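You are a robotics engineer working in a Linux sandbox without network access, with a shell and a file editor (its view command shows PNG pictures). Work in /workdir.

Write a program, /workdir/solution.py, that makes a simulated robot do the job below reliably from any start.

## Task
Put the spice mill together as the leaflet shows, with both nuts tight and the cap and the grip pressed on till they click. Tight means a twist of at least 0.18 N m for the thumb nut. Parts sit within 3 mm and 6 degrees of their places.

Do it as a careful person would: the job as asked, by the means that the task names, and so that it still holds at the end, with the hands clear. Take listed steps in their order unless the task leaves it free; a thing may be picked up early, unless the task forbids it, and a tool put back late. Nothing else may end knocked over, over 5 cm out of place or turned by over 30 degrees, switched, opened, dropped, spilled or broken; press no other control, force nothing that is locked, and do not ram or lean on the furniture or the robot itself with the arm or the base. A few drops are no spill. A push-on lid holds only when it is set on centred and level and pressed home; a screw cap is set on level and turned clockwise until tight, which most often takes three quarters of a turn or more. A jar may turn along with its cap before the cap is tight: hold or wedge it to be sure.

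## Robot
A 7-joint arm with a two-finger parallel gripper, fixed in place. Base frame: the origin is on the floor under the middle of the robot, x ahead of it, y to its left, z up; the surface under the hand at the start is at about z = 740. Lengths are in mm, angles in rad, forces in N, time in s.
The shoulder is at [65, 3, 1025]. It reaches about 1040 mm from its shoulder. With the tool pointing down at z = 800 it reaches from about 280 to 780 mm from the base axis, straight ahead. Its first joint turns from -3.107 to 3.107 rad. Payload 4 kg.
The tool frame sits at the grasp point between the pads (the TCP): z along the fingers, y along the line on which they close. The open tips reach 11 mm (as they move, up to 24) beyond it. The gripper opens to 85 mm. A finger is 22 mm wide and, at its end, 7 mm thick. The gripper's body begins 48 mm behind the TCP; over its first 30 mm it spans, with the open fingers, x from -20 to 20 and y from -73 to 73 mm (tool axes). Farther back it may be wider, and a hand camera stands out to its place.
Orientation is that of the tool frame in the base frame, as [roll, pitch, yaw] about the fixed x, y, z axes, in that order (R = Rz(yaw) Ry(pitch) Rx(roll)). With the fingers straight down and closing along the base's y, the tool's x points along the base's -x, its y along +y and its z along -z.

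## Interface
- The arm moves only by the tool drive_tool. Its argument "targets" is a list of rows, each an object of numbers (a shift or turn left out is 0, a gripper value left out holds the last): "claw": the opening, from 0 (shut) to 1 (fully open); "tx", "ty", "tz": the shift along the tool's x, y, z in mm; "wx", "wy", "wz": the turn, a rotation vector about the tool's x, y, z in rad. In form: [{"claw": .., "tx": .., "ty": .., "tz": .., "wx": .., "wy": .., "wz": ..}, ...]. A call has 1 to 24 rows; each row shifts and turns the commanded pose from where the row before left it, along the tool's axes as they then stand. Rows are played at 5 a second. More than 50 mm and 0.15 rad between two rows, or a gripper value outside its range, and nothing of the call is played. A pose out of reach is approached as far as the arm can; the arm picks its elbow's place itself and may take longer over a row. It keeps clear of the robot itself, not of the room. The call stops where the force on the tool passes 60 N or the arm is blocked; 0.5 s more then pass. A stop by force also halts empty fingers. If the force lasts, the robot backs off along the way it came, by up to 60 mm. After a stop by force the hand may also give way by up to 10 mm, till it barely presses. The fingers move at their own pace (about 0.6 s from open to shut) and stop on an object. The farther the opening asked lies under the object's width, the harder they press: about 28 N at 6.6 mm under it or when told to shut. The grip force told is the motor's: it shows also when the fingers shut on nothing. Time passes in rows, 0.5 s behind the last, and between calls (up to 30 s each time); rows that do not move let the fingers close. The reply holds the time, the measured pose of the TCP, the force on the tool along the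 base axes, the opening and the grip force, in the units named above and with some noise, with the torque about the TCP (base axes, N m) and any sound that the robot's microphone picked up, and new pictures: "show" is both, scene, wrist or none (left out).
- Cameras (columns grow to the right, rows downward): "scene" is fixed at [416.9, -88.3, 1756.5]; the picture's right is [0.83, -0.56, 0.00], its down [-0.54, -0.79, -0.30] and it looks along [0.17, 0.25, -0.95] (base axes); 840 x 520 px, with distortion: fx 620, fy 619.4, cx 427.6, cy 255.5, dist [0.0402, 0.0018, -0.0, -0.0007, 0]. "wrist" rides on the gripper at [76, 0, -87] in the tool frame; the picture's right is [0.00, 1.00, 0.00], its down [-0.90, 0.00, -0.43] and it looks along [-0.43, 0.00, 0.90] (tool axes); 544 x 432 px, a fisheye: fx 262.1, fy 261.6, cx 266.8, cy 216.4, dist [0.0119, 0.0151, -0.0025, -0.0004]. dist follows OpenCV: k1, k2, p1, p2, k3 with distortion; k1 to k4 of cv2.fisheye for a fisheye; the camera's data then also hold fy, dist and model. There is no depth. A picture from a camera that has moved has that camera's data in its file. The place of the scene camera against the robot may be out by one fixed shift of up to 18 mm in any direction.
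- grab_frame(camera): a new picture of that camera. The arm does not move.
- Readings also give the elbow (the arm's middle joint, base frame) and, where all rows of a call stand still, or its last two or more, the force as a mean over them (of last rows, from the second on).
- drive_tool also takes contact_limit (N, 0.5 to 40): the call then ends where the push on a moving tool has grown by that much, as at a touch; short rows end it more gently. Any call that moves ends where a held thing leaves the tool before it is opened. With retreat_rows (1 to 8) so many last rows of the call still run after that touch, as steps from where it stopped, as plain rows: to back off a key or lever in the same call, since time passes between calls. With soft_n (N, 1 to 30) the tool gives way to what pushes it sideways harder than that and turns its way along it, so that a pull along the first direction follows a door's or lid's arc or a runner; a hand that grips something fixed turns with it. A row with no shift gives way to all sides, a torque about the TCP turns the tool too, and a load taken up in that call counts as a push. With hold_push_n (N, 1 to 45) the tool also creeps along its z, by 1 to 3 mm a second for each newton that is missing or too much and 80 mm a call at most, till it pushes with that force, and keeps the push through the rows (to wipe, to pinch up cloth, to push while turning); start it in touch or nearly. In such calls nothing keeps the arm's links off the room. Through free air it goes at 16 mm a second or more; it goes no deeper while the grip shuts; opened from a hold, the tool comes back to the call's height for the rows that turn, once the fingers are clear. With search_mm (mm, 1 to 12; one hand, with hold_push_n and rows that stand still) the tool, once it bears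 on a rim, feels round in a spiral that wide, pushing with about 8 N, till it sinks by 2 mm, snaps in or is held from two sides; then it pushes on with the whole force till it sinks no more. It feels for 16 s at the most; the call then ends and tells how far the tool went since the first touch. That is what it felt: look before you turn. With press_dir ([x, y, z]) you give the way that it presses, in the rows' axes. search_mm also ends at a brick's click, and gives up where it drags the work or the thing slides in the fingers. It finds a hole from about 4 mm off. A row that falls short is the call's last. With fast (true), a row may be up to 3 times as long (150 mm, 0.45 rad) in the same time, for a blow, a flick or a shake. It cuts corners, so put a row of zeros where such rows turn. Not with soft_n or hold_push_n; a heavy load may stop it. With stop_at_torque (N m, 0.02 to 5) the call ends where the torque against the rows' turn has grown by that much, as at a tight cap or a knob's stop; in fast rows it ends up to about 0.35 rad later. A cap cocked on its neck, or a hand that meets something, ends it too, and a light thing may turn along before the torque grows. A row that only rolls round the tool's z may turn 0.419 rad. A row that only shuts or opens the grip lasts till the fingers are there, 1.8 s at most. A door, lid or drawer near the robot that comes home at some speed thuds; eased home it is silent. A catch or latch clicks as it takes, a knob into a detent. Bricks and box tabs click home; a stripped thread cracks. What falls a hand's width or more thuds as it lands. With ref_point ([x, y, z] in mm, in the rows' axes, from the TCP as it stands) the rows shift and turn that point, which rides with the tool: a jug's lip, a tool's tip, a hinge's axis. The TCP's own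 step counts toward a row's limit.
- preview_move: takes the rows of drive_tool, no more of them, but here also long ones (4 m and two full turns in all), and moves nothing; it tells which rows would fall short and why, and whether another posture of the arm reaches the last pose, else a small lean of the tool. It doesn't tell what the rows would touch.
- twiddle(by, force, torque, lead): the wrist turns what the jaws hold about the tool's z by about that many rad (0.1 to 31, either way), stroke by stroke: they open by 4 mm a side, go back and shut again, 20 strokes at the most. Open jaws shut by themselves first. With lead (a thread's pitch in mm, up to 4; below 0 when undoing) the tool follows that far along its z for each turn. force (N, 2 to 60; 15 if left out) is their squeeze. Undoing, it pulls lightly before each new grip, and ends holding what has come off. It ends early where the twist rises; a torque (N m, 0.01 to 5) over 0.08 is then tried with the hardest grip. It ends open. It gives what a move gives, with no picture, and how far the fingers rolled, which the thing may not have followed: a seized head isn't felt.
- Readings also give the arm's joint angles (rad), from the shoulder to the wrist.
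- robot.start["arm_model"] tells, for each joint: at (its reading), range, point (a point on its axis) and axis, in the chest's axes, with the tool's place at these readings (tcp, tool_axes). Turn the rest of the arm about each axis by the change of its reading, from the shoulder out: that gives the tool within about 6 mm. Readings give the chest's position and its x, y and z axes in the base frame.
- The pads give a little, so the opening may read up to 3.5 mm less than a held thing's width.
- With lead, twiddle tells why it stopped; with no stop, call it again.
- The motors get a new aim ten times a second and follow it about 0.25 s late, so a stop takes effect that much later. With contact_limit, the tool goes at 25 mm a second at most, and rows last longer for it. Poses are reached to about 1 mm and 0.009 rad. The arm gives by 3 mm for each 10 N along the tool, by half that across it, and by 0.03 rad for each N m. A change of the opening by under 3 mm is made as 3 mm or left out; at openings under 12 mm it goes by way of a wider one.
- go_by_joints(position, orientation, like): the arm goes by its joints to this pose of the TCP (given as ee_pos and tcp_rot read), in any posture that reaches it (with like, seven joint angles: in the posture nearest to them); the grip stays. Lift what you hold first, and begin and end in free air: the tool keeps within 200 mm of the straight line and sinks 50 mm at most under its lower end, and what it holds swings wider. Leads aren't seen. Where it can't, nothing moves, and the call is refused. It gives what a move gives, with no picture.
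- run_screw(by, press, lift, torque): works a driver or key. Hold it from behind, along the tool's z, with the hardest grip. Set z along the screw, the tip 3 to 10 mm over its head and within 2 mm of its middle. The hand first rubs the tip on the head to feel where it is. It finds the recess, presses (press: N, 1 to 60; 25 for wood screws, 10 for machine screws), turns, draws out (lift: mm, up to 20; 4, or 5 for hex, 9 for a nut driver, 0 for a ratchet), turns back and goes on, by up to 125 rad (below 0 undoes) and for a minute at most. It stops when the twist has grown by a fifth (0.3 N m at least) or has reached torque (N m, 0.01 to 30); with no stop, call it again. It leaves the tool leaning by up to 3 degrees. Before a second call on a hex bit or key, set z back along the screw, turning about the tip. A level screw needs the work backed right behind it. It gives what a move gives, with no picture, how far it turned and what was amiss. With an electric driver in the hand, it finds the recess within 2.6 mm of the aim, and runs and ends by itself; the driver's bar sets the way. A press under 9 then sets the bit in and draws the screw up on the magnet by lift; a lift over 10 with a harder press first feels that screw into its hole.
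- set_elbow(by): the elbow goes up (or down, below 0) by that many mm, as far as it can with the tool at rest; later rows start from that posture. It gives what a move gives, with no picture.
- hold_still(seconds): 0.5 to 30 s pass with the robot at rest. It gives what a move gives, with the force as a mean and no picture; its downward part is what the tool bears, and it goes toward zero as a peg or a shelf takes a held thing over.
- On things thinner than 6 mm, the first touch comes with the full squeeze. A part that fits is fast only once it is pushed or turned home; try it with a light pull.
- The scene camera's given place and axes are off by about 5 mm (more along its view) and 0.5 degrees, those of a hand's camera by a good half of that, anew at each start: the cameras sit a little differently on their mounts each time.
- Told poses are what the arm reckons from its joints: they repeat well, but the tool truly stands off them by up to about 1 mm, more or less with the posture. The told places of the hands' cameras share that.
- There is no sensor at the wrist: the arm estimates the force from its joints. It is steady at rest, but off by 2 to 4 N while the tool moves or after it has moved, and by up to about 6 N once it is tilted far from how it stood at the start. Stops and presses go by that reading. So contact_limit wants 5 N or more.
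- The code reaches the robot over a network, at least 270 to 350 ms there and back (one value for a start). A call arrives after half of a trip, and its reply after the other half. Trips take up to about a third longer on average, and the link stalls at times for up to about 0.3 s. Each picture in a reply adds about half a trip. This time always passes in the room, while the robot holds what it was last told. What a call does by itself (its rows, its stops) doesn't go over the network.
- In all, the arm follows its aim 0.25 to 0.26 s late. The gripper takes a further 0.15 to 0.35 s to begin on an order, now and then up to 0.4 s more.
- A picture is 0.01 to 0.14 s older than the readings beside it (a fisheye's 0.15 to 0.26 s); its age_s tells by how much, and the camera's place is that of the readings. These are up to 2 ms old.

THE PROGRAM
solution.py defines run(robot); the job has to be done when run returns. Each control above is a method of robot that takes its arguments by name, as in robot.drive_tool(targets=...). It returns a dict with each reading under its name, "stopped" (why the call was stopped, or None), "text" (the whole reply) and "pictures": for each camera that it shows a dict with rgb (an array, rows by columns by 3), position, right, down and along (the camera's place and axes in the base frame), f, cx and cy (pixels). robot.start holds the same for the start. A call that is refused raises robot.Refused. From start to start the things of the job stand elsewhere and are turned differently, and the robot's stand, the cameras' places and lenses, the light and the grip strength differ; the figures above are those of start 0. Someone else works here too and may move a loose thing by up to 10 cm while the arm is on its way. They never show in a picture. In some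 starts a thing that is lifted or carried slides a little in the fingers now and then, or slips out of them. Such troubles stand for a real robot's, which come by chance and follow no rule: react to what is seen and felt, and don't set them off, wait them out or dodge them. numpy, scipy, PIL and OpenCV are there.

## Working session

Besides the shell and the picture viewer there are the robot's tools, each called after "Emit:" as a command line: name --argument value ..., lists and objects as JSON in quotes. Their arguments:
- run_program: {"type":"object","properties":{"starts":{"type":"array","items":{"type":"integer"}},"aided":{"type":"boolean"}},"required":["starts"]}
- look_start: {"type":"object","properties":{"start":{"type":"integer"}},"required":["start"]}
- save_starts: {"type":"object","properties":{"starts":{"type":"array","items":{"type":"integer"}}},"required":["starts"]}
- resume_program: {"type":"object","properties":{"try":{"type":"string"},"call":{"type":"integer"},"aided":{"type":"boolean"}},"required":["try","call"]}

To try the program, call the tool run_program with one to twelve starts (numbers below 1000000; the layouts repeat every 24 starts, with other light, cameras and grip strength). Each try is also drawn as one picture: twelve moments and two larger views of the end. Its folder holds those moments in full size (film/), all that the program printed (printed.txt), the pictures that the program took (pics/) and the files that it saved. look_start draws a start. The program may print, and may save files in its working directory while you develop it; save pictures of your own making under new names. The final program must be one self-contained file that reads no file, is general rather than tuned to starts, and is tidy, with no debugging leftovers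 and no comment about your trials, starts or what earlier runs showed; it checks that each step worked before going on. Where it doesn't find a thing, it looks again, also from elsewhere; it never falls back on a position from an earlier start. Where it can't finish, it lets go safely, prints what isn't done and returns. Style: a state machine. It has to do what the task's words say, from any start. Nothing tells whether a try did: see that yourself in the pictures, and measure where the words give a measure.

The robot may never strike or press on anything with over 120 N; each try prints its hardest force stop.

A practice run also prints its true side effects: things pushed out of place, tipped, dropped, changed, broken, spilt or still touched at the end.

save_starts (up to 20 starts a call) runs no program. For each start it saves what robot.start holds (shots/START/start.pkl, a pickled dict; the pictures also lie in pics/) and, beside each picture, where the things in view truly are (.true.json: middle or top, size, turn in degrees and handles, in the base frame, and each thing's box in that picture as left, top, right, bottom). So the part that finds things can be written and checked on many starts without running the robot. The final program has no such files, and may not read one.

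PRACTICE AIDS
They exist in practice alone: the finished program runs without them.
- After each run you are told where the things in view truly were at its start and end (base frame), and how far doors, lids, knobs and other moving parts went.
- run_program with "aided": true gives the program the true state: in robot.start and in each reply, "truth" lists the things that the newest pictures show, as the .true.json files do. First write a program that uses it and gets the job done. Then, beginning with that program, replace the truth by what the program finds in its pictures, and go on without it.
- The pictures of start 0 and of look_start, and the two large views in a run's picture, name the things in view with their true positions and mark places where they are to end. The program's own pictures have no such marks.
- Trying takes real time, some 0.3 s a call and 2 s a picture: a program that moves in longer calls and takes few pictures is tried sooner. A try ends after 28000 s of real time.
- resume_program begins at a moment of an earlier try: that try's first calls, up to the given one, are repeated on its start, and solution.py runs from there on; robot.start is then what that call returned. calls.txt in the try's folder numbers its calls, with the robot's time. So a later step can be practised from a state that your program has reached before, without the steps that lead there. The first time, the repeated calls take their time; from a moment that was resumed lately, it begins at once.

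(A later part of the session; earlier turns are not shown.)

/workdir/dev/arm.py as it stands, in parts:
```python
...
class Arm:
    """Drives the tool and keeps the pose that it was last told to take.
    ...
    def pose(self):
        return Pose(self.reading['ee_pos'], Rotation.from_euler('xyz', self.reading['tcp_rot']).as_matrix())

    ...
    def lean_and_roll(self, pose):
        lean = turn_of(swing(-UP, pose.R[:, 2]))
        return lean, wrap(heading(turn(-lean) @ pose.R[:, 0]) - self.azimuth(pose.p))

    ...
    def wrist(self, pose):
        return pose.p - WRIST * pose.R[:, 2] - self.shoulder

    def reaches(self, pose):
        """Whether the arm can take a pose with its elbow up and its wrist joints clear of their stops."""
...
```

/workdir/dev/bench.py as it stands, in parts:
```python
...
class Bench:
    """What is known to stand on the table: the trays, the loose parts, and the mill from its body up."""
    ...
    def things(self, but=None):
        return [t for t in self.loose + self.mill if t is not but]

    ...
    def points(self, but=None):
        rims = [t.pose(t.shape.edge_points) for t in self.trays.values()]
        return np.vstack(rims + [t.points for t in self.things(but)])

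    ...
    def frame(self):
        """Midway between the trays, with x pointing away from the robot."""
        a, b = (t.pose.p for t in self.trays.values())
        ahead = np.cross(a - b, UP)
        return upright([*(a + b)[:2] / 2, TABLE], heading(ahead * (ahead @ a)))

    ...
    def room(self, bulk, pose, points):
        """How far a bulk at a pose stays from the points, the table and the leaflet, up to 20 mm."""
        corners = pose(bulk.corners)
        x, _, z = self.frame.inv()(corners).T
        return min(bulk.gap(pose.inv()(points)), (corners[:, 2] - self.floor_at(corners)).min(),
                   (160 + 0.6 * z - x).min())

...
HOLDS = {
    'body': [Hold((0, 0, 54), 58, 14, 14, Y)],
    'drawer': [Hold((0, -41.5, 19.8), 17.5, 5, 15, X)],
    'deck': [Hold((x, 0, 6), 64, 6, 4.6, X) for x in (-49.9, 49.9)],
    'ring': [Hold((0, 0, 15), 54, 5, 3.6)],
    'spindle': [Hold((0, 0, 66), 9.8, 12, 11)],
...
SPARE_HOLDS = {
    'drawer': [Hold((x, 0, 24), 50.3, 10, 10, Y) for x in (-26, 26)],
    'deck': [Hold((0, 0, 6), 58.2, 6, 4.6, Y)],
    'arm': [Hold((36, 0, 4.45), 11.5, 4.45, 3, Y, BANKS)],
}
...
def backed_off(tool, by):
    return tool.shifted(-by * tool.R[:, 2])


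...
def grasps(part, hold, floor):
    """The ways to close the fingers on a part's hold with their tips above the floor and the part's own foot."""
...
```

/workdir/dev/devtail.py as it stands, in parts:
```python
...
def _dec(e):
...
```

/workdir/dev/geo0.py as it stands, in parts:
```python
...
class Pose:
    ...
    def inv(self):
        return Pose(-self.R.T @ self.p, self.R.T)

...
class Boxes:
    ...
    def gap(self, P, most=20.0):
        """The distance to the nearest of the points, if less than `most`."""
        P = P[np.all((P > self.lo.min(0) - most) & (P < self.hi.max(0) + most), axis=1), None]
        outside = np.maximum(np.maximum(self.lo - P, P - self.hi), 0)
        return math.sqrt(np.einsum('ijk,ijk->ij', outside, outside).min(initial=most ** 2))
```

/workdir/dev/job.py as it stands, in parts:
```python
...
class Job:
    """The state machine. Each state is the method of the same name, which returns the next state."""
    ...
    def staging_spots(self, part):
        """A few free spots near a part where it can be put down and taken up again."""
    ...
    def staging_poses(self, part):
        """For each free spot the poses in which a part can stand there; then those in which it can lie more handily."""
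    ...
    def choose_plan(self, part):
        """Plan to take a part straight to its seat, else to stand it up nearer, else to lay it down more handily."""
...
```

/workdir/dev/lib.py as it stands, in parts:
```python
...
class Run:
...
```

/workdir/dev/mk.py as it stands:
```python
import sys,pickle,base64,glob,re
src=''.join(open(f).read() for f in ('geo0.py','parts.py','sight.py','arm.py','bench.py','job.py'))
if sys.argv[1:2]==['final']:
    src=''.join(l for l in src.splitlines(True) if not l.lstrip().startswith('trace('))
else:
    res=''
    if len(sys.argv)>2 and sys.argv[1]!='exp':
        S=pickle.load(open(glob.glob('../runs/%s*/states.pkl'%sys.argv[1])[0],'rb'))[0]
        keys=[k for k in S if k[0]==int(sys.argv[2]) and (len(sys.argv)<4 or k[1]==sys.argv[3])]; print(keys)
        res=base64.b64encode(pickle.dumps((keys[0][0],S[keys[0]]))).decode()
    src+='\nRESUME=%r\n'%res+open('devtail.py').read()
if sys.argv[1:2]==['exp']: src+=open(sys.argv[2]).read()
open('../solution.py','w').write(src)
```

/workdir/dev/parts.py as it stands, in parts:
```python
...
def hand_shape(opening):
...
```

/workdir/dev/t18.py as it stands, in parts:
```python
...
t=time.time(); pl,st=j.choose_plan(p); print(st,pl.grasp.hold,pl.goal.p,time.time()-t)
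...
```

```bash
cd /workdir/dev && cat arm.py parts.py
```

```text
# ---------------------------------------------------------------- the arm

WRIST, FOREARM, UPPER_ARM = 309.5, 314.4, 420.8
LONGEST_SPAN = 720.0
LENS, SIGHT = np.array([76.0, 0.0, -87.0]), np.array([-0.43, 0.0, 0.90])
STILL = {'tx': 0.0}


class Setback(Exception):
    """A step did not go as it should."""


class Arm:
    """Drives the tool and keeps the pose that it was last told to take.

    An orientation is told as a lean away from straight down and a roll, which is 0 with the camera on the far side.
    """

    def __init__(self, robot):
        start = robot.start
        self.robot, self.reading, self.mount = robot, start, Pose()
        self.heard = collections.Counter()
        self.aim = self.pose
        first, second = start['arm_model']['point'][:2]
        self.shoulder = Pose(start['chest position'], np.transpose(start['chest axes']))([*first[:2], second[2]])

    @property
    def pose(self):
        return Pose(self.reading['ee_pos'], Rotation.from_euler('xyz', self.reading['tcp_rot']).as_matrix())

    @property
    def opening(self):
        return int(np.clip(round(self.reading['opening']), 0, 85))

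    def azimuth(self, p):
        return heading(p - self.shoulder)

    def lean_and_roll(self, pose):
        lean = turn_of(swing(-UP, pose.R[:, 2]))
        return lean, wrap(heading(turn(-lean) @ pose.R[:, 0]) - self.azimuth(pose.p))

    def posed(self, p, lean, roll):
        return Pose(p, turn(lean) @ turn(UP * (self.azimuth(p) + roll)) @ np.diag([1.0, -1.0, -1.0]))

    def wrist(self, pose):
        return pose.p - WRIST * pose.R[:, 2] - self.shoulder

    def reaches(self, pose):
        """Whether the arm can take a pose with its elbow up and its wrist joints clear of their stops."""
        wrist = self.wrist(pose)
        span = np.linalg.norm(wrist)
        if not 255 < span <= LONGEST_SPAN or abs(self.lean_and_roll(pose)[1]) > 2.4:
            return False
        side = level(heading(wrist) + math.pi / 2)
        bend = math.acos((span ** 2 + FOREARM ** 2 - UPPER_ARM ** 2) / (2 * span * FOREARM))
        forearm = turn(side * bend) @ wrist / span
        hinge = np.cross(forearm, pose.R[:, 2])
        x, y, _ = (hinge * np.sign(hinge @ side) + 0.3 * side) @ pose.R
        return abs(math.atan2(x, -y)) < 2.5 and angle_between(forearm, pose.R[:, 2]) < 1.85

    def drawn_in(self, pose):
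        """The pose, brought towards the shoulder's axis as far as it is out of reach."""
        wrist = self.wrist(pose)
        excess = math.hypot(*wrist[:2]) - math.sqrt(LONGEST_SPAN ** 2 - wrist[2] ** 2)
        return pose.shifted(-level(heading(wrist)) * max(excess, 0.0))

    def path(self, poses, step=45.0):
        """Poses a row apart along straight lines through the given ones, without the first."""
        path = []
        for a, b in zip(poses[:-1], poses[1:]):
            (lean0, roll0), (lean1, roll1) = self.lean_and_roll(a), self.lean_and_roll(b)
            for n in itertools.count(max(1, math.ceil(np.linalg.norm(b.p - a.p) / step))):
                leg = [self.posed(a.p + (b.p - a.p) * f, lean0 + (lean1 - lean0) * f, roll0 + (roll1 - roll0) * f)
                       for f in np.linspace(0, 1, n + 1)]
                if all(np.linalg.norm(turn_of(u.R.T @ v.R)) < 0.14 for u, v in zip(leg[:-1], leg[1:])):
                    break
            path += leg[1:]
        return path

    def send(self, control, **arguments):
        self.reading = getattr(self.robot, control)(**arguments)
        self.heard.update(re.findall('[a-z]+', self.reading.get('heard') or ''))

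    def follow(self, path, opening=None, still=0, show=None, **options):
        """Play a path; tells why it stopped early, or None."""
        poses = [self.aim] + list(path) + [path[-1] if path else self.aim] * still
        steps = [a.inv() @ b for a, b in zip(poses[:-1], poses[1:])]
        rows = [dict(zip(('tx', 'ty', 'tz', 'wx', 'wy', 'wz'), np.round(np.r_[s.p, turn_of(s.R)], 6).tolist()))
                for s in steps]
        if opening is not None:
            rows[0]['claw'] = float(np.clip(opening / 85, 0, 1))
        for first in range(0, len(rows), 24):
            last = first + 24 >= len(rows)
            self.send('drive_tool', targets=rows[first:first + 24], **options, **({'show': show} if show and last else {}))
            if self.reading['stopped']:
                self.aim = self.pose
                return self.reading['stopped']
        self.aim = poses[-1]
        trace('lag', self.pose.p - self.aim.p, turn_of(self.pose.R @ self.aim.R.T), self.reading['ft_force'], np.linalg.norm(self.wrist(self.aim))) if not options and np.linalg.norm(self.pose.p - self.aim.p) > 4 else None
        if not options and np.linalg.norm(self.pose.p - self.aim.p) > 45:
            self.aim = self.pose
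            return 'the arm did not get there'
        return None

    def run(self, path, **options):
        """Play a path that nothing should stop."""
        stopped = self.follow(path, **options)
        if stopped:
            raise Setback(stopped)

    def go(self, *poses, step=45.0, **options):
        self.run(self.path([self.aim, *poses], step), **options)

    def feel(self, pose, force, step=5.0, enough=1.0):
        """Move straight towards a pose until something pushes back with `force`; tells how far short it ends.

        The force reading is noisy, so a touch more than `enough` short counts only if a second try gets no further.
        """
        way, short = unit(pose.p - self.aim.p), math.inf
        while True:
            path = self.path([self.aim, pose], step)
            leg, before = path[:23], short
            stopped = self.follow(leg, still=1, contact_limit=force)
            if stopped and 'as much as was asked' not in stopped:
                raise Setback(stopped)
            short = (pose.p - self.pose.p) @ way
            touch = Pose(pose.p - way * short, min(leg, key=lambda p: np.linalg.norm(p.p - self.pose.p)).R)
            if stopped:
                self.aim = touch
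            elif (self.aim.p - touch.p) @ way > 1.5 and np.dot(self.reading['ft_force'], way) < -4:
                self.go(touch)
            elif len(leg) == len(path):
                return short
            if short <= enough or before - short < 1.0:
                return short

    def approach(self, pose, way, legs, force=9.0):
        """Feel along a direction towards a pose, taking out the arm's following error at each of the given
        distances before it; tells whether the way was free."""
        for left in legs:
            stop = pose.shifted(-way * left)
            short = self.feel(stop, force, 6.0 if left > 4 else 3.0)
            trace('leg', left, self.pose.p - stop.p, self.reading['ft_force'])
            if (stop.p - self.aim.p) @ way > 2.5 or short > 12:
                return False
            if not self.reading['stopped']:
                self.aim = self.aim.shifted(self.pose.p - stop.p)
        return True

    def grip(self, opening):
        self.send('drive_tool', targets=[{'claw': float(np.clip(opening / 85, 0, 1))}])

    def call(self, control, **arguments):
        """Use a control that moves the tool in its own way."""
        self.send(control, **arguments)
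        self.aim = self.pose

    def view(self):
        """The wrist camera's picture from where the tool stands."""
        if 'wrist' not in self.reading.get('pictures', {}):
            self.run([], still=2, show='wrist')
        view = View(self.reading['pictures']['wrist'], self.mount)
        view.tool, view.hand = self.pose, hand_shape(self.opening)
        return view

    def viewpoint(self, target, distance, lean, roll):
        """The tool's pose that has the camera's axis run through a target at the given distance."""
        R = self.posed(target, lean, roll).R
        return Pose(target - R @ (LENS + distance * SIGHT), R)


# ---------------------------------------------------------------- the things

STUD = 68.0
CRANK = 75.0
TRAY_FLOOR = 4.6


def both_ends(make):
    return [make(-STUD), make(STUD)]


def tray(paint):
    return Shape([slab(238.5, 268.5, 0, 12, paint), slab(230, 260, TRAY_FLOOR, 12)], gap=5)


SHAPES = {
    'body': Shape([slab(189.4, 109.2, 1.5, 13.5, 'black'), slab(163.8, 57.9, 13.5, 69.7, 'brown'),
                   slab(60.3, 40, 49.7, 69.7), Box((-52.25, 52.25), (-29, 23), (13.5, 49.7)),
                   Box((-34, 34), (-29.5, -28.9), (53.5, 65.5), 'brass'),
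                   *both_ends(lambda x: rod(2.9, 69.7, 103.3, 'steel', x)), *both_ends(lambda x: rod(5, 0, 1.5, 'black', x)),
                   slab(60.3, 13.8, 53, 58.3, 'steel'), rod(9, 58.3, 67.6, 'steel'), rod(5.1, 58.3, 67.6)], gap=2.5),
    'drawer': Shape([slab(101.6, 50.3, 0, 34, 'wood'), slab(92.3, 41, 4, 34),
                     Lathe([(3, 0), (3, 8.9), (8.75, 8.9), (8.75, 18.4)], 'brass', (0, -25.15, 19.8), (0, -1, 0))]),
    'deck': Shape([slab(164.2, 58.2, 0, 11.9, 'wood'), rod(20.9, 0, 11.9),
                   *both_ends(lambda x: rod(8.8, 11.9, 21.7, 'brass', x)),
                   *both_ends(lambda x: rod(3.55, 0, 21.7, None, x))]),
    'ring': Shape([Lathe([(20, 0), (20, 10), (27, 10), (27, 20)], 'white'), rod(16.1, 0, 20)], gap=1.5),
    'spindle': Shape([rod(4.5, 0, 13.7, 'steel'), Lathe([(12.6, 13.7), (12.6, 21.7), (6.9, 36.2)], 'white'),
                      rod(4.9, 36.2, 100, 'steel'), slab(7.2, 7.2, 100, 109, 'steel'),
                      Lathe([(2.85, 109), (2.85, 117), (1.6, 120)], 'steel')], gap=1.5),
    'hopper': Shape([slab(161.7, 24.1, 0, 3.7, 'brass'),
                     Lathe([(26.9, 0), (26.9, 3.7), (20.7, 3.7), (28.95, 26.6), (28.95, 44)], 'brass'),
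                     Lathe([(17.7, 0), (26.2, 26.6), (26.2, 44)]), *both_ends(lambda x: rod(3.65, 0, 3.7, None, x)),
                     slab(53, 4.8, 35, 40.5, 'brass'), rod(8.6, 32, 40.5, 'brass'), rod(5.5, 32, 40.5)], gap=1.5),
    'nut': Shape([Lathe([(8, 0), (8, 4.5), (12.65, 4.5), (12.65, 14.5)], 'steel'), rod(3.6, 0, 14.5)], gap=1.2),
    'cover': Shape([Lathe([(29, 0), (29, 7.9), (27, 10)], 'brown'), rod(5.45, 0, 10)], gap=1.5),
    'collar': Shape([rod(11.9, 0, 9.7, 'red'), rod(5.6, 0, 9.7)], gap=1.2),
    'arm': Shape([slab(21.8, 21.8, 0, 9.7, 'black'), Box((10.9, CRANK), (-5.75, 5.75), (0, 8.9), 'black'),
                  rod(9.95, 0, 9.7, 'black', CRANK), slab(8.2, 8.2, 0, 9.7),
                  Lathe([(2.9, 9.7), (2.9, 19), (1.75, 22)], 'steel', (CRANK, 0, 0))], gap=1.5),
    'cap': Shape([Lathe([(8.95, 0), (8.95, 12.9), (5, 17)], 'brass'), rod(3.2, 0, 12)], gap=1.0),
    'grip': Shape([Lathe([(10, 0), (10, 12), (14, 18.5), (14, 28.7), (9, 33.7)], 'wood'), rod(3.2, 0, 13)], gap=1.2),
    'teal tray': tray('teal'),
    'blue tray': tray('blue'),
}

# How often a thing repeats in one turn about its upright axis; 0 for a round one.
REPEATS = {'body': 1, 'drawer': 1, 'arm': 1, 'deck': 2, 'hopper': 2, 'spindle': 4, 'teal tray': 2, 'blue tray': 2}

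# The ways in which a thing can rest on a flat top, as turns in degrees about its x and y.
RESTS = {
    'drawer': [(0, 0), (-90, 0), (180, 0)],
    'deck': [(0, 0), (180, 0)],
    'ring': [(0, 0), (180, 0), (0, 90)],
    'spindle': [(0, 0), (0, 95)],
    'hopper': [(0, 0), (180, 0)],
    'nut': [(0, 0), (180, 0), (0, 90)],
    'cover': [(0, 0), (180, 0), (0, 90)],
    'collar': [(0, 0), (0, 90)],
    'arm': [(0, 0), (90, 0), (-90, 0), (180, 9)],
    'cap': [(0, 0), (0, 90), (180, 0)],
    'grip': [(0, 78), (0, 90), (0, 0), (180, 0)],
}


def rests(kind):
    return [turn([0, math.radians(b), 0]) @ turn([math.radians(a), 0, 0]) for a, b in RESTS.get(kind, [(0, 0)])]


class Thing:
    """A shape at a pose, with how well the last picture bore that pose out."""

    def __init__(self, kind, pose, match=0.0):
        self.kind, self.shape, self.pose, self.match = kind, SHAPES[kind], pose, match

    def at(self, pose):
        return Thing(self.kind, pose)

    @property
    def middle(self):
        return self.pose(self.shape.middle)

    def points(self):
        return self.pose(np.vstack([self.shape.edge_points, self.shape.skin_points[::3]]))

    def holds(self, P):
        return self.shape.inside(self.pose.inv()(P))

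    def overlaps(self, other):
        return other.holds(self.pose(self.shape.skin_points - 1.5 * self.shape.skin_normals)).mean() > 0.04


def resting(kind, R, middle, floor):
    """A thing turned by R, its middle over the given spot and its lowest point on the floor."""
    shape = SHAPES[kind]
    p = np.asarray(middle, float)[:2] - (R @ shape.middle)[:2]
    return Thing(kind, Pose([*p, floor - (shape.edge_points @ R[2]).min()], R))


# ---------------------------------------------------------------- the hand's bulk

def tip_reach(opening):
    """How far the fingertips stand beyond the TCP."""
    return math.sqrt(57 ** 2 - (opening / 2 - 5.5) ** 2) - 32.6


@functools.lru_cache(None)
def hand_shape(opening):
    half, tip = opening / 2, tip_reach(opening)
    swung = 0.8 * (1 - opening / 85)
    knuckle = np.array([30.6 + 31.7 * math.cos(swung - 0.12), -83.5 + 31.7 * math.sin(swung - 0.12)])
    halves = [(11, half, half + 7.3, tip - 38, tip), (8, half + 7, half + 14, tip - 38, tip - 6),
              (14, half, half + 17, tip - 52, tip - 38), (14, half + 10, half + 31, tip - 57, tip - 45),
              (20, 0, 38, -80, -48), (40, 0, 44, -145, -78), (47, 0, 47, -350, -145)]
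    for width, a, b in ((19.5, np.array([13.2, -77.5]), np.array([half + 8.3, tip - 52])),
                        (13.5, knuckle, np.array([half + 25.7, tip - 51]))):
        for y, z in np.linspace(a, b, 6):
            halves.append((width, y - 6.5, y + 6.5, z - 6, z + 6))
    lo = [(-w, y, z0) for w, y0, y1, z0, _ in halves for y in (y0, -y1)]
    hi = [(w, y, z1) for w, y0, y1, _, z1 in halves for y in (y1, -y0)]
    return Boxes(lo + [(40, -26, -130), (40, -50, -215)], hi + [(106, 26, -67), (100, 50, -140)])
```

```bash
cd /workdir/dev && python mk.py && cat > t19.py <<'E'
from lib import *
from lib import _dec
def trace(*a): pass
import lib; lib.trace=trace
r=Run('017_start10'); ks=[k for k in r.states if k[1]=='PICK']; print(ks)
def mk(r,k):
    st=_dec(r.states[k]); j=Job.__new__(Job); vars(j).update(st['job']); j.arm=Arm.__new__(Arm); vars(j.arm).update(st['arm']); j.bench=Bench(); vars(j.bench).update(st['bench']); return j
j=mk(r,ks[2]); p=j.part; print(p.kind,p.middle,p.pose.tilt,p.pose.yaw,[(t.kind,t.middle) for t in j.bench.loose if t.kind in('nut','ring','spindle')])
print(j.staging_spots(p))
for h in HOLDS['drawer']+SPARE_HOLDS['drawer']:
  print(h)
  for g,a in list(grasps(p,h,744.6))[:8]: print(round(a,2),j.arm.reaches(g.tool),j.arm.reaches(backed_off(g.tool,55)),np.linalg.norm(j.arm.wrist(g.tool)).round(),j.arm.lean_and_roll(g.tool)[1],hand_shape(round(h.width+9)).gap(g.tool.inv()(j.bench.points(but=p))),hand_shape(round(h.width+9)).gap(g.tool.inv()(p.points)))
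E
python t19.py 2>&1 | head -50; cat lib.py | head -70
```

```text
[(11, 'PICK'), (28, 'PICK'), (60, 'PICK'), (66, 'PICK'), (72, 'PICK'), (78, 'PICK'), (84, 'PICK')]
drawer [619.55 276.41 762.11] 0.006172119545366686 -1.4117065465517764 [('ring', array([579.94, 169.86, 754.66])), ('spindle', array([666.26, 171.02, 804.59])), ('nut', array([569.85, 247.75, 751.82])), ('nut', array([561.77, 309.08, 751.83]))]
[array([407.05, 263.91, 740.  ]), array([407.05, 363.91, 740.  ])]
Hold(point=(0, -41.5, 19.8), width=17.5, band=5, depth=15, across=array([1., 0., 0.]), banks=(0.0,))
0.0 False False 597.0 2.825743845548481 0.0 4.25
0.08 False False 572.0 2.8254756542150616 0.0 4.250000000000028
0.08 False False 621.0 2.8259992600573796 0.0 4.156087059734432
0.15 False False 551.0 2.825242593960363 0.0 3.4211299335525465
0.15 False False 642.0 2.826220633792204 0.0 3.1922018513478747
0.22 False False 531.0 2.825013858445809 0.0 2.634909330987284
0.22 False False 662.0 2.826438051923005 0.0 2.2289419752989375
0.3 False False 507.0 2.8247602827321607 0.0 1.7560888944269648
Hold(point=(-26, 0, 24), width=50.3, band=10, depth=10, across=array([0., 1., 0.]), banks=(0.0,))
0.0 True True 643.0 -1.9050937634977922 4.349999999999795 4.349999999999795
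0.08 True True 635.0 -1.9036029169047728 4.349999999999909 4.349999999999909
0.08 True True 651.0 -1.9065952839732951 4.349999999999909 4.349999999999909
0.15 True True 628.0 -1.902302845902133 4.349999999999795 4.349999999999795
0.15 True True 660.0 -1.9079021394841584 4.349999999999909 4.349999999999909
0.22 True True 623.0 -1.901012161946144 4.349999999999795 4.349999999999795
0.22 True True 668.0 -1.9091968085317998 4.349999999999795 4.349999999999795
0.3 True True 617.0 -1.899554965687218 0.0 4.349999999999909
Hold(point=(26, 0, 24), width=50.3, band=10, depth=10, across=array([0., 1., 0.]), banks=(0.0,))
0.0 True True 627.0 -1.8265104897128341 0.0 4.349999999999795
0.08 True True 622.0 -1.8249565909334096 0.0 4.349999999999795
0.08 True True 634.0 -1.8280747455477986 0.0 4.349999999999795
0.15 True True 617.0 -1.8236018755611338 0.0 4.349999999999909
0.15 True True 641.0 -1.8294363705622751 0.0 4.349999999999795
0.22 True True 613.0 -1.8222573165838782 0.0 4.349999999999682
0.22 True True 648.0 -1.83078542678569 4.349999999999909 4.349999999999909
0.3 True True 609.0 -1.8207398233574499 0.0 4.349999999999909
import pickle, json, glob, time, os
_d=os.path.dirname(os.path.abspath(__file__))
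for _f in ('geo0.py','parts.py','sight.py','arm.py','bench.py','job.py'):
    if os.path.exists(_d+'/'+_f): exec(compile(open(_d+'/'+_f).read(),_f,'exec'))
np.set_printoptions(precision=2,suppress=True,linewidth=170)
NAMES={'spice mill body':'body','spice catcher':'drawer','mill deck':'deck','grinding ring':'ring','grinding spindle':'spindle','brass hopper':'hopper','hopper cover':'cover','red collar':'collar','crank arm':'arm','thumb nut':'nut','spindle cap':'cap','crank grip':'grip','blue mill tray':'blue tray','teal mill tray':'teal tray'}
def loadpics(run,cam='wrist'):
    out={}
    for f in sorted(glob.glob(_d+'/../runs/%s*/pics/*_%s.png'%(run,cam))):
        d=json.load(open(f[:-3]+'json')); d['rgb']=cv2.imread(f)[:,:,::-1]; out[int(f.split('/')[-1].split('_')[0])]=d
    return out
from mont import montage
CAM=Pose(LENS,square_up(np.array([[0,1,0],[-0.902,0,-0.4315],[-0.4315,0,0.902]]).T))
def wview(pic,mount=None,opening=85):
    v=View(pic,mount); v.tool=v.told@CAM.inv(); v.hand=hand_shape(opening); return v
def truth(i):
    return [t for t in json.load(open(_d+'/../shots/%d/pics/000_scene.true.json'%(i%24)))['things'] if t['name'] in NAMES]
def overlay(v,things,scale=3,crop=True,others=(),pad=12):
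    im=cv2.resize(v.rgb[:,:,::-1].clip(0,255).astype(np.uint8),None,fx=scale,fy=scale,interpolation=cv2.INTER_CUBIC); U=[]
    for t in things:
        P,T=seen_edges(v,t,[o for o in list(things)+list(others) if o is not t]); uv=v.pixels(t.pose(P)); U.append(uv)
        for u in uv: cv2.circle(im,tuple(np.round((u+0.5)*scale-0.5).astype(int)),1,(0,255,0),-1)
    U=np.vstack(U) if U else []
    if crop and len(U):
        lo=(np.maximum(U.min(0)-pad,0)*scale).astype(int); hi=((U.max(0)+pad)*scale).astype(int); im=im[lo[1]:hi[1],lo[0]:hi[0]]
    return im[::-1,::-1].copy()
exec(open(_d+'/devtail.py').read().split('_STATES = {}')[0].replace('np.set_printoptions','(lambda **k:0)'))
class Run:
    def __init__(s,name):
        s.dir=glob.glob(_d+'/../runs/%s'%name)[0]; s.states,s.shots,s.truth=pickle.load(open(s.dir+'/states.pkl','rb'))
        s.files={}
        for f in sorted(glob.glob(s.dir+'/pics/*_wrist.json')):
            if f.endswith('true.json'): continue
            d=json.load(open(f))
            for n,sh in s.shots.items():
                if np.allclose(sh[3],d['position'],atol=0.06) and n not in s.files: s.files[n]=f; break
    def state(s,n):
        k=[k for k in s.states if k[0]<=n][-1]; return _dec(s.states[k])
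    def view(s,n,mount=None):
        d=json.load(open(s.files[n])); d['rgb']=cv2.imread(s.files[n][:-4]+'png')[:,:,::-1]
        v=View(d,mount or s.state(n+3)['arm']['mount']); p,r,o,_=s.shots[n]
        v.tool=Pose(p,Rotation.from_euler('xyz',r).as_matrix()); v.hand=hand_shape(int(np.clip(round(o),0,85))); return v
    def true(s,n):
        return [t for t in s.truth[n] if t['name'] in NAMES]
```

```bash
cd /workdir/dev && python t18.py 2>&1 | tail -8; cat >> t19.py <<'E'
arm,bench=j.arm,j.bench
h=SPARE_HOLDS['drawer'][0]; g,a=next(grasps(p,h,744.6))
hand=hand_shape(59)
print('room',bench.room(hand,g.tool,np.zeros((0,3))), bench.frame.inv()(g.tool(hand.corners)).max(0))
for goals in j.staging_poses(p):
  for goal in goals[::4]:
    tool=goal@g.held.inv(); print(arm.lean_and_roll(tool),arm.reaches(tool),arm.reaches(backed_off(tool,55)),bench.room(hand,tool,bench.points(but=p)))
print([ (t.kind,t.middle) for t in bench.things()])
E
python t19.py 2>&1 | tail -16
```

```text
[619.55 276.41 762.11] 0.006172119545366686 -1.4117065465517764 [('ring', array([579.94, 169.86, 754.66])), ('spindle', array([666.26, 171.02, 804.59])), ('nut', array([569.85, 247.75, 751.82])), ('nut', array([561.77, 309.08, 751.83]))]
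Traceback (most recent call last):
  File "/workdir/dev/t18.py", line 9, in <module>
    t=time.time(); pl,st=j.choose_plan(p); print(st,pl.grasp.hold,pl.goal.p,time.time()-t)
                         ~~~~~~~~~~~~~^^^
  File "job.py", line 341, in choose_plan
    raise Setback('there is no way to take it')
lib.Setback: there is no way to take it
0.22 True True 648.0 -1.83078542678569 4.349999999999909 4.349999999999909
0.3 True True 609.0 -1.8207398233574499 0.0 4.349999999999909
room 16.1230848786729 [ 30.96 372.64 390.26]
(array([0., 0., 0.]), -2.1024659741483442) True True 15.80479122833242
(array([0., 0., 0.]), -1.0771049801424772) True True 15.80479122833242
(array([-0.,  0.,  0.]), 0.012202285823855519) True True 15.80479122833242
(array([-0., -0.,  0.]), 1.1243993922920499) True True 15.80479122833242
(array([-0., -0.,  0.]), 2.1877938896212266) True True 15.80479122833242
(array([ 0., -0.,  0.]), -3.0909543336092056) False False 15.80479122833242
(array([0., 0., 0.]), -2.2494985636888187) True True 15.80479122833242
(array([0., 0., 0.]), -1.2283987845216904) True True 15.80479122833242
(array([-0.,  0.,  0.]), -0.15231349305335762) True True 15.80479122833242
(array([-0., -0.,  0.]), 0.9522719430412074) True True 15.80479122833242
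(array([-0., -0.,  0.]), 2.0224734104861994) True True 15.80479122833242
(array([ 0., -0.,  0.]), 3.0387049085569036) False False 15.80479122833242
[('drawer', array([619.55, 276.41, 762.11])), ('deck', array([753.42, 253.35, 755.72])), ('hopper', array([ 746.36, -269.18,  766.77])), ('ring', array([579.94, 169.86, 754.66])), ('cover', array([ 656.14, -209.05,  749.62])), ('arm', array([ 563.33, -228.52,  755.66])), ('spindle', array([666.26, 171.02, 804.59])), ('grip', array([ 581.12, -455.51,  753.32])), ('nut', array([569.85, 247.75, 751.82])), ('nut', array([561.77, 309.08, 751.83])), ('collar', array([ 656.1 , -289.65,  749.45])), ('cap', array([ 656.4 , -349.69,  753.1 ])), ('body', array([559.46, -15.26, 791.84]))]
```

```bash
cd /workdir/dev && cat >> lib.py <<'E'
def trace(*a): pass
def mkjob(r,k):
    st=_dec(r.states[k]); j=Job.__new__(Job); vars(j).update(st['job']); j.arm=Arm.__new__(Arm); vars(j.arm).update(st['arm']); j.bench=Bench(); vars(j.bench).update(st['bench'])
    if j.part is not None:
        j.part=next((t for t in j.bench.loose if t.kind==j.part.kind and np.allclose(t.pose.p,j.part.pose.p)),j.part)
    return j
E
cat > t18.py <<'E'
from lib import *
r=Run('017_start10'); ks=[k for k in r.states if k[1]=='PICK']; print(ks)
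j=mkjob(r,ks[2]); p=j.part
t=time.time(); pl,st=j.choose_plan(p); print(st,pl.grasp.hold,pl.goal.p,time.time()-t)
E
python t18.py; cat devtail.py; cat sight.py
```

```text
[(11, 'PICK'), (28, 'PICK'), (60, 'PICK'), (66, 'PICK'), (72, 'PICK'), (78, 'PICK'), (84, 'PICK')]
True Hold(point=(-26, 0, 24), width=50.3, band=10, depth=10, across=array([0., 1., 0.]), banks=(0.0,)) [412.85 256.78 740.  ] 0.7383718490600586


import pickle, base64, time as _time, copyreg
np.set_printoptions(precision=2, suppress=True, linewidth=200)
_LOG = []; _N = [0]; _JOB = [None]
def _fmt(a):
    if isinstance(a, (float, np.floating)): return '%.2f' % a
    if isinstance(a, (list, tuple)): return '(' + ', '.join(_fmt(x) for x in a) + ')'
    if isinstance(a, str): return ' | '.join(l for l in a.split('\n') if not l.startswith(('chest', 'elbow', 'joints allow', 'tcp_rot', 'time_s', 'joint an')))
    return str(a)
def _enc(o):
    if isinstance(o, Thing): return ('T', o.kind, o.pose.p, o.pose.R, o.match)
    if isinstance(o, Pose): return ('P', o.p, o.R)
    if isinstance(o, State): return ('S', o.name)
    if isinstance(o, Step): return ('St', STEPS.index(o))
    if isinstance(o, (Plan, Grasp, Hold)): return ('N', type(o).__name__, [_enc(x) for x in o])
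    if isinstance(o, list): return ('L', [_enc(x) for x in o if not isinstance(x, View)])
    if isinstance(o, collections.Counter): return ('C', [(_enc(k), v) for k, v in o.items()])
    if isinstance(o, dict): return ('D', {k: _enc(v) for k, v in o.items()})
    return ('V', o)
def _dec(e):
    t = e[0]
    if t == 'T': return Thing(e[1], Pose(e[2], e[3]), e[4])
    if t == 'P': return Pose(e[1], e[2])
    if t == 'S': return State[e[1]]
    if t == 'St': return STEPS[e[1]]
    if t == 'N': return globals()[e[1]](*[_dec(x) for x in e[2]])
    if t == 'L': return [_dec(x) for x in e[1]]
    if t == 'C': return collections.Counter({_dec(k): v for k, v in e[1]})
    if t == 'D': return {k: _dec(v) for k, v in e[1].items()}
    return e[1]
_STATES = {}
def trace(*a):
    if isinstance(a[0], Job):
        j = _JOB[0] = a[0]
        _STATES[_N[0], j.state.name] = _enc(dict(job={k: v for k, v in vars(j).items() if k not in ('robot', 'arm', 'bench')}, bench=vars(j.bench),
                                   arm={k: v for k, v in vars(j.arm).items() if k not in ('robot', 'reading')}))
        a = ('== %s %s t=%.0f cpu=%.0f mb=%d' % (j.state.name, j.step.name, j.arm.reading['time_s'], _time.process_time(), __import__('resource').getrusage(0).ru_maxrss / 1024),)
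    with open('trace.txt', 'a') as f: f.write('[%d] ' % _N[0] + ' '.join(_fmt(x) for x in a) + '\n')
class _Spy:
    def __init__(s, r): s.r = r; s.start = r.start; s.Refused = r.Refused; s.shots = {}; s.truth = {}
    def __getattr__(s, name):
        def f(**k):
            if AIDED and name == 'drive_tool' and 0: k.setdefault('show', 'wrist')
            _N[0] += 1
            if _N[0] > MAX_CALLS: raise RuntimeError('too many calls')
            r = getattr(s.r, name)(**k)
            if 'wrist' in r.get('pictures', {}): s.shots[_N[0]] = (r['ee_pos'], r['tcp_rot'], r['opening'], r['pictures']['wrist']['position'])
            if 'truth' in r and r.get('pictures'): s.truth[_N[0]] = r['truth']
            if r.get('stopped') and 'as much as was asked' not in r['stopped']: trace('stopped:', name, r['stopped'])
            if 'heard' in r['text']: trace('heard:', repr(r.get('heard')))
            with open('calls.log', 'a') as g: g.write('[%d] %s %s %s -> %s\n' % (_N[0], name, {a: b for a, b in k.items() if a != 'targets'}, len(k.get('targets', ())), r['text'].replace('\n', ' | ')))
            return r
        return f
AIDED = False
MAX_CALLS = 460
def run(robot):
    spy = _Spy(robot)
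    try:
        if RESUME:
            n, e = pickle.loads(base64.b64decode(RESUME)); st = _dec(e); _N[0] = n
            spy.start = dict(robot.start); spy.start['arm_model'] = {'point': [[60, 0, 0], [60, 0, 0]]}
            job = Job(spy); vars(job).update(st['job']); vars(job.bench).update(st['bench']); vars(job.arm).update(st['arm'])
        else:
            job = Job(spy)
        job.run()
    finally:
        pickle.dump((_STATES, spy.shots, spy.truth), open('states.pkl', 'wb'))


# ---------------------------------------------------------------- pictures

BORDER = 100


def sample(image, uv):
    flat = uv.reshape(-1, 2).astype(np.float32)
    padded = np.resize(flat, (-(-len(flat) // 1024), 1024, 2))
    values = cv2.remap(image, padded, None, cv2.INTER_LINEAR, borderMode=cv2.BORDER_REPLICATE)
    return values.reshape(-1, *image.shape[2:])[:len(flat)].reshape(*uv.shape[:-1], *image.shape[2:])


def ramp(x, zero, one):
    return np.clip((x - zero) / (one - zero), 0, 1)


def paint_maps(rgb):
    """For each paint, how much each pixel looks like it; the grey table sets white."""
    pixels = rgb[::3, ::3].reshape(-1, 3)
    grey = pixels[(np.ptp(pixels, axis=1) < 0.25 * pixels.mean(1)) & (pixels.mean(1) > 90) & (pixels.max(1) < 250)]
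    white = np.median(grey, 0) if len(grey) > 200 else np.full(3, 190.0)
    even = rgb * (white.mean() / white).astype(np.float32) + 8
    red, blue = np.log(even[..., 0] / even[..., 1]), np.log(even[..., 2] / even[..., 1])
    light = (even.max(2) - 8) / max(float(white.mean()), 150.0)
    plain = ramp(abs(red), 0.3, 0.15) * ramp(abs(blue), 0.25, 0.12)
    return {
        'black': ramp(abs(red), 0.35, 0.2) * ramp(abs(blue - 0.05), 0.35, 0.2) * ramp(light, 0.7, 0.45),
        'white': plain * ramp(light, 0.4, 0.7),
        'steel': np.maximum(plain * ramp(light, 0.1, 0.3), 0.4),
        'blue': ramp(red, -0.05, -0.18) * ramp(blue, 0.1, 0.2),
        'teal': ramp(red, -0.12, -0.28) * ramp(abs(blue), 0.22, 0.12),
        'brass': ramp(blue, -0.3, -0.6) * ramp(red, 0.75, 0.5),
        'brown': ramp(red, 0.22, 0.38) * ramp(red, 1.3, 0.9) * ramp(blue, 0.1, -0.1) * ramp(blue, -0.95, -0.7),
        'red': ramp(red, 0.45, 0.8) * ramp(blue, -0.35, -0.2),
        'wood': np.maximum(ramp(red, 0.45, 0.3) * ramp(blue, -0.1, -0.2) * ramp(blue, -0.85, -0.6),
                           0.7 * ramp(light, 0.55, 0.4) * ramp(blue, -0.3, -0.5)) * ramp(red, -0.03, 0.05),
    }


def edge_maps(rgb):
    """For eight directions, how clear an edge facing that way runs within a pixel of each pixel."""
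    gx, gy = (cv2.Sobel(rgb, cv2.CV_32F, *d, scale=1 / 8) for d in ((1, 0), (0, 1)))
    xx, yy, xy = (gx * gx).sum(2), (gy * gy).sum(2), (gx * gy).sum(2)
    facing = 0.5 * np.arctan2(2 * xy, xx - yy)
    slope = np.sqrt(xx + yy)
    rows, columns = np.indices(slope.shape, np.float32)
    beside = [cv2.remap(slope, columns + k * np.cos(facing), rows + k * np.sin(facing), cv2.INTER_LINEAR)
              for k in (-1, 1)]
    clear = ramp(slope / (rgb.mean(2) + 40), 0.025, 0.11) * (slope >= np.maximum(*beside))
    maps = [(clear * np.cos(facing - k * math.pi / 8) ** 12).astype(np.float32) for k in range(8)]
    return np.stack([0.75 * cv2.dilate(m, np.ones((3, 3))) + 0.25 * m for m in maps])


class View:
    """A picture with its camera. `mount` corrects the camera's told place; `hand` is what the hand hides."""

    def __init__(self, picture, mount=None):
        self.told = Pose(picture['position'],
                         square_up(np.array([picture['right'], picture['down'], picture['along']], float).T))
        self.place = self.told @ (mount or Pose())
        self.focal = np.array([picture['f'], picture.get('fy', picture['f'])])
        self.centre = np.array([picture['cx'], picture['cy']])
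        self.dist = np.array(picture['dist'], float)
        self.fisheye = picture['model'] == 'fisheye'
        self.rgb = cv2.GaussianBlur(picture['rgb'].astype(np.float32), (0, 0), 0.6)
        self.tool, self.hand = None, None
        self.levels = {}

    def pixels(self, P):
        x, y, z = np.moveaxis(self.place.inv()(P), -1, 0)
        if self.fisheye:
            r = np.hypot(x, y) + 1e-9
            t = np.arctan2(r, z)
            k, t2 = self.dist, np.minimum(t * t, 2.0)
            gain = t * (1 + t2 * (k[0] + t2 * (k[1] + t2 * (k[2] + t2 * k[3])))) / r
            a, b = x * gain, y * gain
        else:
            k1, k2, p1, p2, k3 = self.dist
            x, y = x / z, y / z
            r2 = x * x + y * y
            gain = 1 + r2 * (k1 + r2 * (k2 + r2 * k3))
            a = x * gain + 2 * p1 * x * y + p2 * (r2 + 2 * x * x)
            b = y * gain + p1 * (r2 + 2 * y * y) + 2 * p2 * x * y
        return np.stack([a, b], -1) * self.focal + self.centre

    def shows(self, P, others=()):
        """Which points are in the picture and not behind the hand or the other things."""
        uv = self.pixels(P)
        seen = np.all((uv > 5) & (uv < np.array(self.rgb.shape[1::-1]) - 5), axis=1)
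        if self.fisheye:
            seen &= np.linalg.norm(uv - self.centre, axis=1) < 265
        hiders = [(t.shape, t.pose, 0.0) for t in others] + ([(self.hand, self.tool, -1.2)] if self.hand else [])
        for bulk, pose, margin in hiders:
            back = pose.inv()
            seen[seen] = ~bulk.hides(back(P[seen]), back(self.place.p), margin)
        return seen

    def across(self, P, T):
        """Pixels of edge points, and the edges' normals in the picture."""
        uv = self.pixels(P)
        along = unit(self.pixels(P + 0.1 * T) - uv)
        return uv, np.stack([-along[:, 1], along[:, 0]], 1)

    def find_edges(self, uv, normal, reach):
        """The offset along each normal to the best edge within reach, and how clear that edge is."""
        step = 0.5
        s = np.arange(-reach - 1, reach + 1.01, step)
        tangent = np.stack([normal[:, 1], -normal[:, 0]], 1)
        line = uv[:, None] + s[:, None] * normal[:, None]
        colour = sum(sample(self.rgb, line + k * tangent[:, None]) for k in (-1, 0, 1)) / 3
        slope = np.linalg.norm(colour[:, 2:] - colour[:, :-2], axis=2)
        s = s[1:-1]
        clear = slope / (colour[:, 1:-1].mean(2) + 40)
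        peak = (slope[:, 1:-1] >= slope[:, :-2]) & (slope[:, 1:-1] > slope[:, 2:])
        merit = peak * np.minimum(clear[:, 1:-1], 0.25) * np.exp(-0.5 * (s[1:-1] / (0.7 * reach)) ** 2)
        rows, best = np.arange(len(uv)), merit.argmax(1) + 1
        a, b, c = (slope[rows, best + k] for k in (-1, 0, 1))
        offset = s[best] + step * np.clip(0.5 * (a - c) / (a - 2 * b + c - 1e-9), -0.5, 0.5)
        return offset, ramp(clear[rows, best], 0.025, 0.125) * (merit.max(1) > 0)

    def paints(self):
        return paint_maps(self.rgb)

    def maps(self, shrink):
        """The eight edge maps and then the paint maps, of the picture made smaller by `shrink`."""
        if shrink not in self.levels:
            def small(image):
                return cv2.resize(image, None, fx=1 / shrink, fy=1 / shrink, interpolation=cv2.INTER_AREA)
            maps = np.concatenate([edge_maps(small(self.rgb)), [small(m) for m in self.paints.values()]])
            self.levels[shrink] = np.pad(maps.astype(np.float32), ((0, 0), (BORDER, BORDER), (BORDER, BORDER)))
        return self.levels[shrink]

    def scale(self, p):
        """Pixels to the millimetre at a point."""
        return self.focal[0] / np.linalg.norm(p - self.place.p)


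# ---------------------------------------------------------------- fitting shapes to pictures

def seen_edges(view, thing, others):
    P, T = thing.shape.edges(thing.pose.inv()(view.place.p))
    seen = view.shows(thing.pose(P), others)
    return P[seen], T[seen]


def share_shown(view, thing, others):
    """How much of a thing the hand, the other things and the picture's frame leave in view."""
    faces = thing.shape.template(thing.pose.inv()(view.place.p))[2]
    return view.shows(thing.pose(faces), others).mean() if len(faces) else 0.0


def misfit(view, pose, P, T, reach):
    """For edge points: their places, pixels moved per millimetre, offsets to the picture's edges, weights."""
    W = pose(P)
    uv, normal = view.across(W, T @ pose.R.T)
    offset, clear = view.find_edges(uv, normal, reach)
    gain = np.stack([np.einsum('ij,ij->i', view.pixels(W + 0.01 * e) - uv, normal) / 0.01 for e in np.eye(3)], 1)
    return W, gain, offset, 0.6 * clear / (1 + (offset / (0.3 * reach)) ** 2) ** 2


def paint_match(view, thing, others):
    """How well a picture shows a thing's paints where its faces should be, from 0 to 1."""
    F, paints = thing.shape.faces(thing.pose.inv()(view.place.p))
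    seen = view.shows(thing.pose(F), others)
    if not seen.any():
        return 0.0
    uv, paints = view.pixels(thing.pose(F[seen])), paints[seen]
    likeness = [sample(view.paints[p], uv[paints == p]) for p in set(paints)]
    worst = min([a.mean() for a in likeness if len(a) >= 4], default=1.0)
    return float(ramp(np.concatenate(likeness).mean(), 0.1, 0.65) * ramp(worst, -0.2, 0.25))


def rate(view, thing, others=()):
    """How well a picture bears out a thing's pose, from 0 to 1, mainly by its edges."""
    P, T = seen_edges(view, thing, others)
    if len(P) < 20:
        return 0.0
    uv, normal = view.across(thing.pose(P), T @ thing.pose.R.T)
    offset, clear = view.find_edges(uv, normal, 2)
    edges = np.mean(np.sqrt(clear) * np.exp(-0.5 * (offset / 0.7) ** 2))
    return float(edges * (0.7 + 0.3 * paint_match(view, thing, others)))


def fit(views, thing, slack, others=(), reaches=(5, 3, 2, 2), axes=np.eye(3), pivot=None, prior=None):
    """Slide a thing onto the pictures' edges.

    `slack` tells how far it may stray from `prior`: three shifts and three turns about `pivot`, along `axes`.
    """
    prior = prior or thing.pose
    anchor = thing.shape.middle if pivot is None else prior.inv()(pivot)
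    basis = np.kron(np.eye(2), axes)
    stiffness = basis @ np.diag(1 / np.square(slack)) @ basis.T
    pose, edges = thing.pose, None
    for k, reach in enumerate(reaches):
        if k % 2 == 0:
            edges = [seen_edges(view, thing.at(pose), others) for view in views]
        for _ in range(2):
            H = stiffness.copy()
            g = -stiffness @ np.r_[pose(anchor) - prior(anchor), turn_of(pose.R @ prior.R.T)]
            for view, (P, T) in zip(views, edges):
                if len(P):
                    W, gain, offset, weight = misfit(view, pose, P, T, reach)
                    J = np.c_[gain, np.cross(W - pose(anchor), gain)]
                    H += J.T @ (J * weight[:, None])
                    g += J.T @ (weight * offset)
            x = np.linalg.solve(H, g)
            pose = pose.turned(x[3:], pose(anchor)).shifted(x[:3])
    found = thing.at(pose)
    found.match = float(np.mean([rate(view, found, others) for view in views]))
    return found


def fit_mount(views, thing, others):
    """Fit the wrist camera's true place on its mount together with a thing that the views show from all sides."""
    stiffness = 1 / np.square([3, 3, 5, 0.008, 0.008, 0.008, 20, 20, 0.01, 0.0001, 0.0001, 0.5])
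    mount, pose, guesses = Pose(), thing.pose, []
    for view in views:
        view.place = view.told
        seeds = [slide(view, thing.at(pose.shifted(view.told.R[:, 2] * d)), 9)[1] for d in (-9, -4.5, 0, 4.5, 9)]
        fits = [fit([view], seed, (3, 3, 3, 0.005, 0.005, 0.03), others) for seed in seeds]
        guesses.append(max(fits, key=lambda t: t.match))
    for number, reach in enumerate((4, 4, 3, 3, 2, 2)):
        H = np.diag(stiffness)
        g = -stiffness * np.r_[mount.p, turn_of(mount.R), pose.p - thing.pose.p, turn_of(pose.R @ thing.pose.R.T)]
        for view, guess in zip(views, guesses):
            P, T = seen_edges(view, thing.at(pose), others)
            W, gain, offset, weight = misfit(view, pose, P, T, reach)
            if number == 0:
                offset, weight = np.sum(gain * (guess.pose(P) - W), axis=1), np.full(len(P), guess.match ** 4)
            own = gain @ view.place.R
            J = np.c_[-own, -np.cross(view.place.inv()(W), own), gain, np.cross(W - pose.p, gain)]
            H += J.T @ (J * weight[:, None]) / 4
            g += J.T @ (weight * offset) / 4
        x = np.linalg.solve(H, g)
        mount, pose = mount @ Pose(x[:3], turn(x[3:6])), pose.turned(x[9:]).shifted(x[6:9])
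        for view in views:
            view.place = view.told @ mount
    return mount, Thing(thing.kind, pose, np.mean([rate(view, thing.at(pose), others) for view in views]))


def faces_right_way(views, body):
    """Whether the body's front is where its pose says: the label there is yellower than the wood beside it."""
    def yellowness(view, P):
        red, green, blue = sample(view.rgb, view.pixels(P)).T
        return np.median((green - blue) / (red - blue + 12))

    def evidence(pose):
        label, wood = (pose([(side * x, -29.5, z) for side in (-1, 1) for x in xs for z in (56, 58, 60, 62)])
                       for xs in (range(1, 31, 2), range(42, 72, 2)))
        total = 0.0
        for view in views:
            facing = unit(label.mean(0) - view.place.p) @ pose.R[:, 1]
            seen = [P[view.shows(P)] for P in (label, wood)]
            if facing > 0.1 and all(map(len, seen)):
                total += facing * (yellowness(view, seen[0]) - yellowness(view, seen[1]) - 0.14)
        return total

    return evidence(body.pose) > evidence(body.pose.turned(UP * math.pi))


def shrink_for(view, thing):
    return next((s for s in (1, 1.5, 2, 3, 4) if thing.shape.radius * view.scale(thing.middle) / s < 30), 6)


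def slide(view, thing, span):
    """Shift a thing by up to `span` over the table to where it suits the picture best: (score, thing)."""
    shrink = shrink_for(view, thing)
    P, T, F, paints = thing.shape.template(thing.pose.inv()(view.place.p))
    uv, normal = view.across(thing.pose(P), T @ thing.pose.R.T)
    layers = np.r_[np.round(np.arctan2(normal[:, 1], normal[:, 0]) * 8 / math.pi).astype(int) % 8,
                   [8 + list(view.paints).index(p) for p in paints]].astype(int)
    weights = np.r_[np.full(len(P), 0.6 / len(P)), np.full(len(F), 0.4 / max(len(F), 1))]
    uv = np.round((np.vstack([uv, view.pixels(thing.pose(F))]) + 0.5) / shrink - 0.5).astype(int)
    gain = (view.pixels(thing.middle + np.eye(3)[:2]) - view.pixels(thing.middle)).T / shrink
    n = min(int(span * np.abs(gain).max()) + 1, BORDER // 2 - 1)
    windows = np.lib.stride_tricks.sliding_window_view(view.maps(shrink), (2 * n + 1, 2 * n + 1), axis=(1, 2))
    columns, rows = (np.clip(uv[:, k] + BORDER - n, 0, windows.shape[2 - k] - 1) for k in (0, 1))
    score = np.tensordot(weights.astype(np.float32), windows[layers, rows, columns], 1)
    row, column = np.unravel_index(score.argmax(), score.shape)
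    shift = np.r_[np.linalg.solve(gain, [column - n, row - n]), 0]
    return float(score.max()), thing.at(thing.pose.shifted(shift))


def headings(view, thing, around=math.pi):
    """The thing turned about the vertical in steps that its template can tell apart."""
    flat = abs(thing.pose.R[2, 2]) > 0.99
    repeats = REPEATS.get(thing.kind, 0) if flat else 1
    if repeats == 0:
        return [thing]
    step = 3.0 * shrink_for(view, thing) / (thing.shape.radius * view.scale(thing.middle))
    limit = min(around, math.pi / repeats)
    return [thing.at(thing.pose.turned(UP * a, thing.middle)) for a in spread(-limit, limit, min(step, 0.25))]


RESTING = (20, 20, 0.3, 0.001, 0.001, 0.5)


def spot(view, seeds, span, others=(), keep=3):
    """The best fits, best first, of things that rest within `span` of the seeds."""
    scored = sorted((slide(view, seed, span) for seed in seeds), key=lambda s: -s[0])
    chosen = []
    for _, thing in scored:
        if len(chosen) < keep and not any(np.linalg.norm(thing.middle - t.middle) < 0.4 * thing.shape.radius
                                          and np.linalg.norm(turn_of(thing.pose.R @ t.pose.R.T)) < 0.2 for t in chosen):
            chosen.append(thing)
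    fits = [fit([view], t, RESTING, others, (2 * shrink_for(view, t) + 1, 3, 2, 2)) for t in chosen]
    best = max(fits, key=lambda t: t.match, default=None)
    if best and 0.25 < best.match < 0.75:
        nudge = 1.8 * shrink_for(view, best) / view.scale(best.middle)
        nudged = [best.at(best.pose.shifted(nudge * level(best.pose.yaw + k * math.pi / 2))) for k in range(4)]
        fits += [fit([view], t, RESTING, others, (4, 2, 2)) for t in nudged]
    return sorted(fits, key=lambda t: -t.match)


def likeliest(views, fits, others):
    """Of fits that rest in different ways, the one that accounts for the most edges; upright is favoured."""
    def evidence(thing):
        length = sum(len(seen_edges(view, thing, others)[0]) for view in views)
        return (thing.match - 0.25) * length ** 0.75 * (1.25 if thing.pose.tilt < 0.1 else 1.0)

    return max(fits, key=evidence, default=None)


def fit_askew(views, sightings, others):
    """The best fit of a thing that may lie raised or tilted on something, from guesses that each view gave."""
    def refit(thing, pose):
        return fit(views, thing.at(pose), (5, 5, 5, 0.15, 0.15, 0.15), others, (6, 4, 3, 2))

    seeds = []
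    for view, guesses in zip(views, sightings):
        for guess, up in itertools.product(guesses, (0, 3, 6, 9, 13, 18)):
            ray = view.place.p - guess.middle
            seeds.append(guess.at(guess.pose.shifted(ray * up / ray[2])))
    seeds.sort(key=lambda t: -sum(slide(view, t, 2.5)[0] for view in views))
    fits = [refit(seed, seed.pose) for seed in seeds[:14]]
    for _ in range(2 * bool(fits)):
        best = likeliest(views, fits, others)
        tilt = min(7 / best.shape.radius, 0.4)
        fits += [refit(best, best.pose.turned(level(k * math.pi / 3) * tilt, best.middle)) for k in range(6)]
    return likeliest(views, fits, others)


def square_heading(view, centre):
    """How a small level square, seen from straight above, is turned; up to a quarter turn."""
    x, y = np.meshgrid(*[np.arange(-7, 7.1, 0.25)] * 2)
    patch = sample(view.rgb.mean(2), view.pixels(centre + np.stack([x, y, 0 * x], -1)))
    gy, gx = np.gradient(patch)
    weight = np.hypot(gx, gy) * ramp(np.hypot(x, y), 6.0, 4.8)
    return np.angle(np.sum(weight * np.exp(4j * np.arctan2(gy, gx)))) / 4
```

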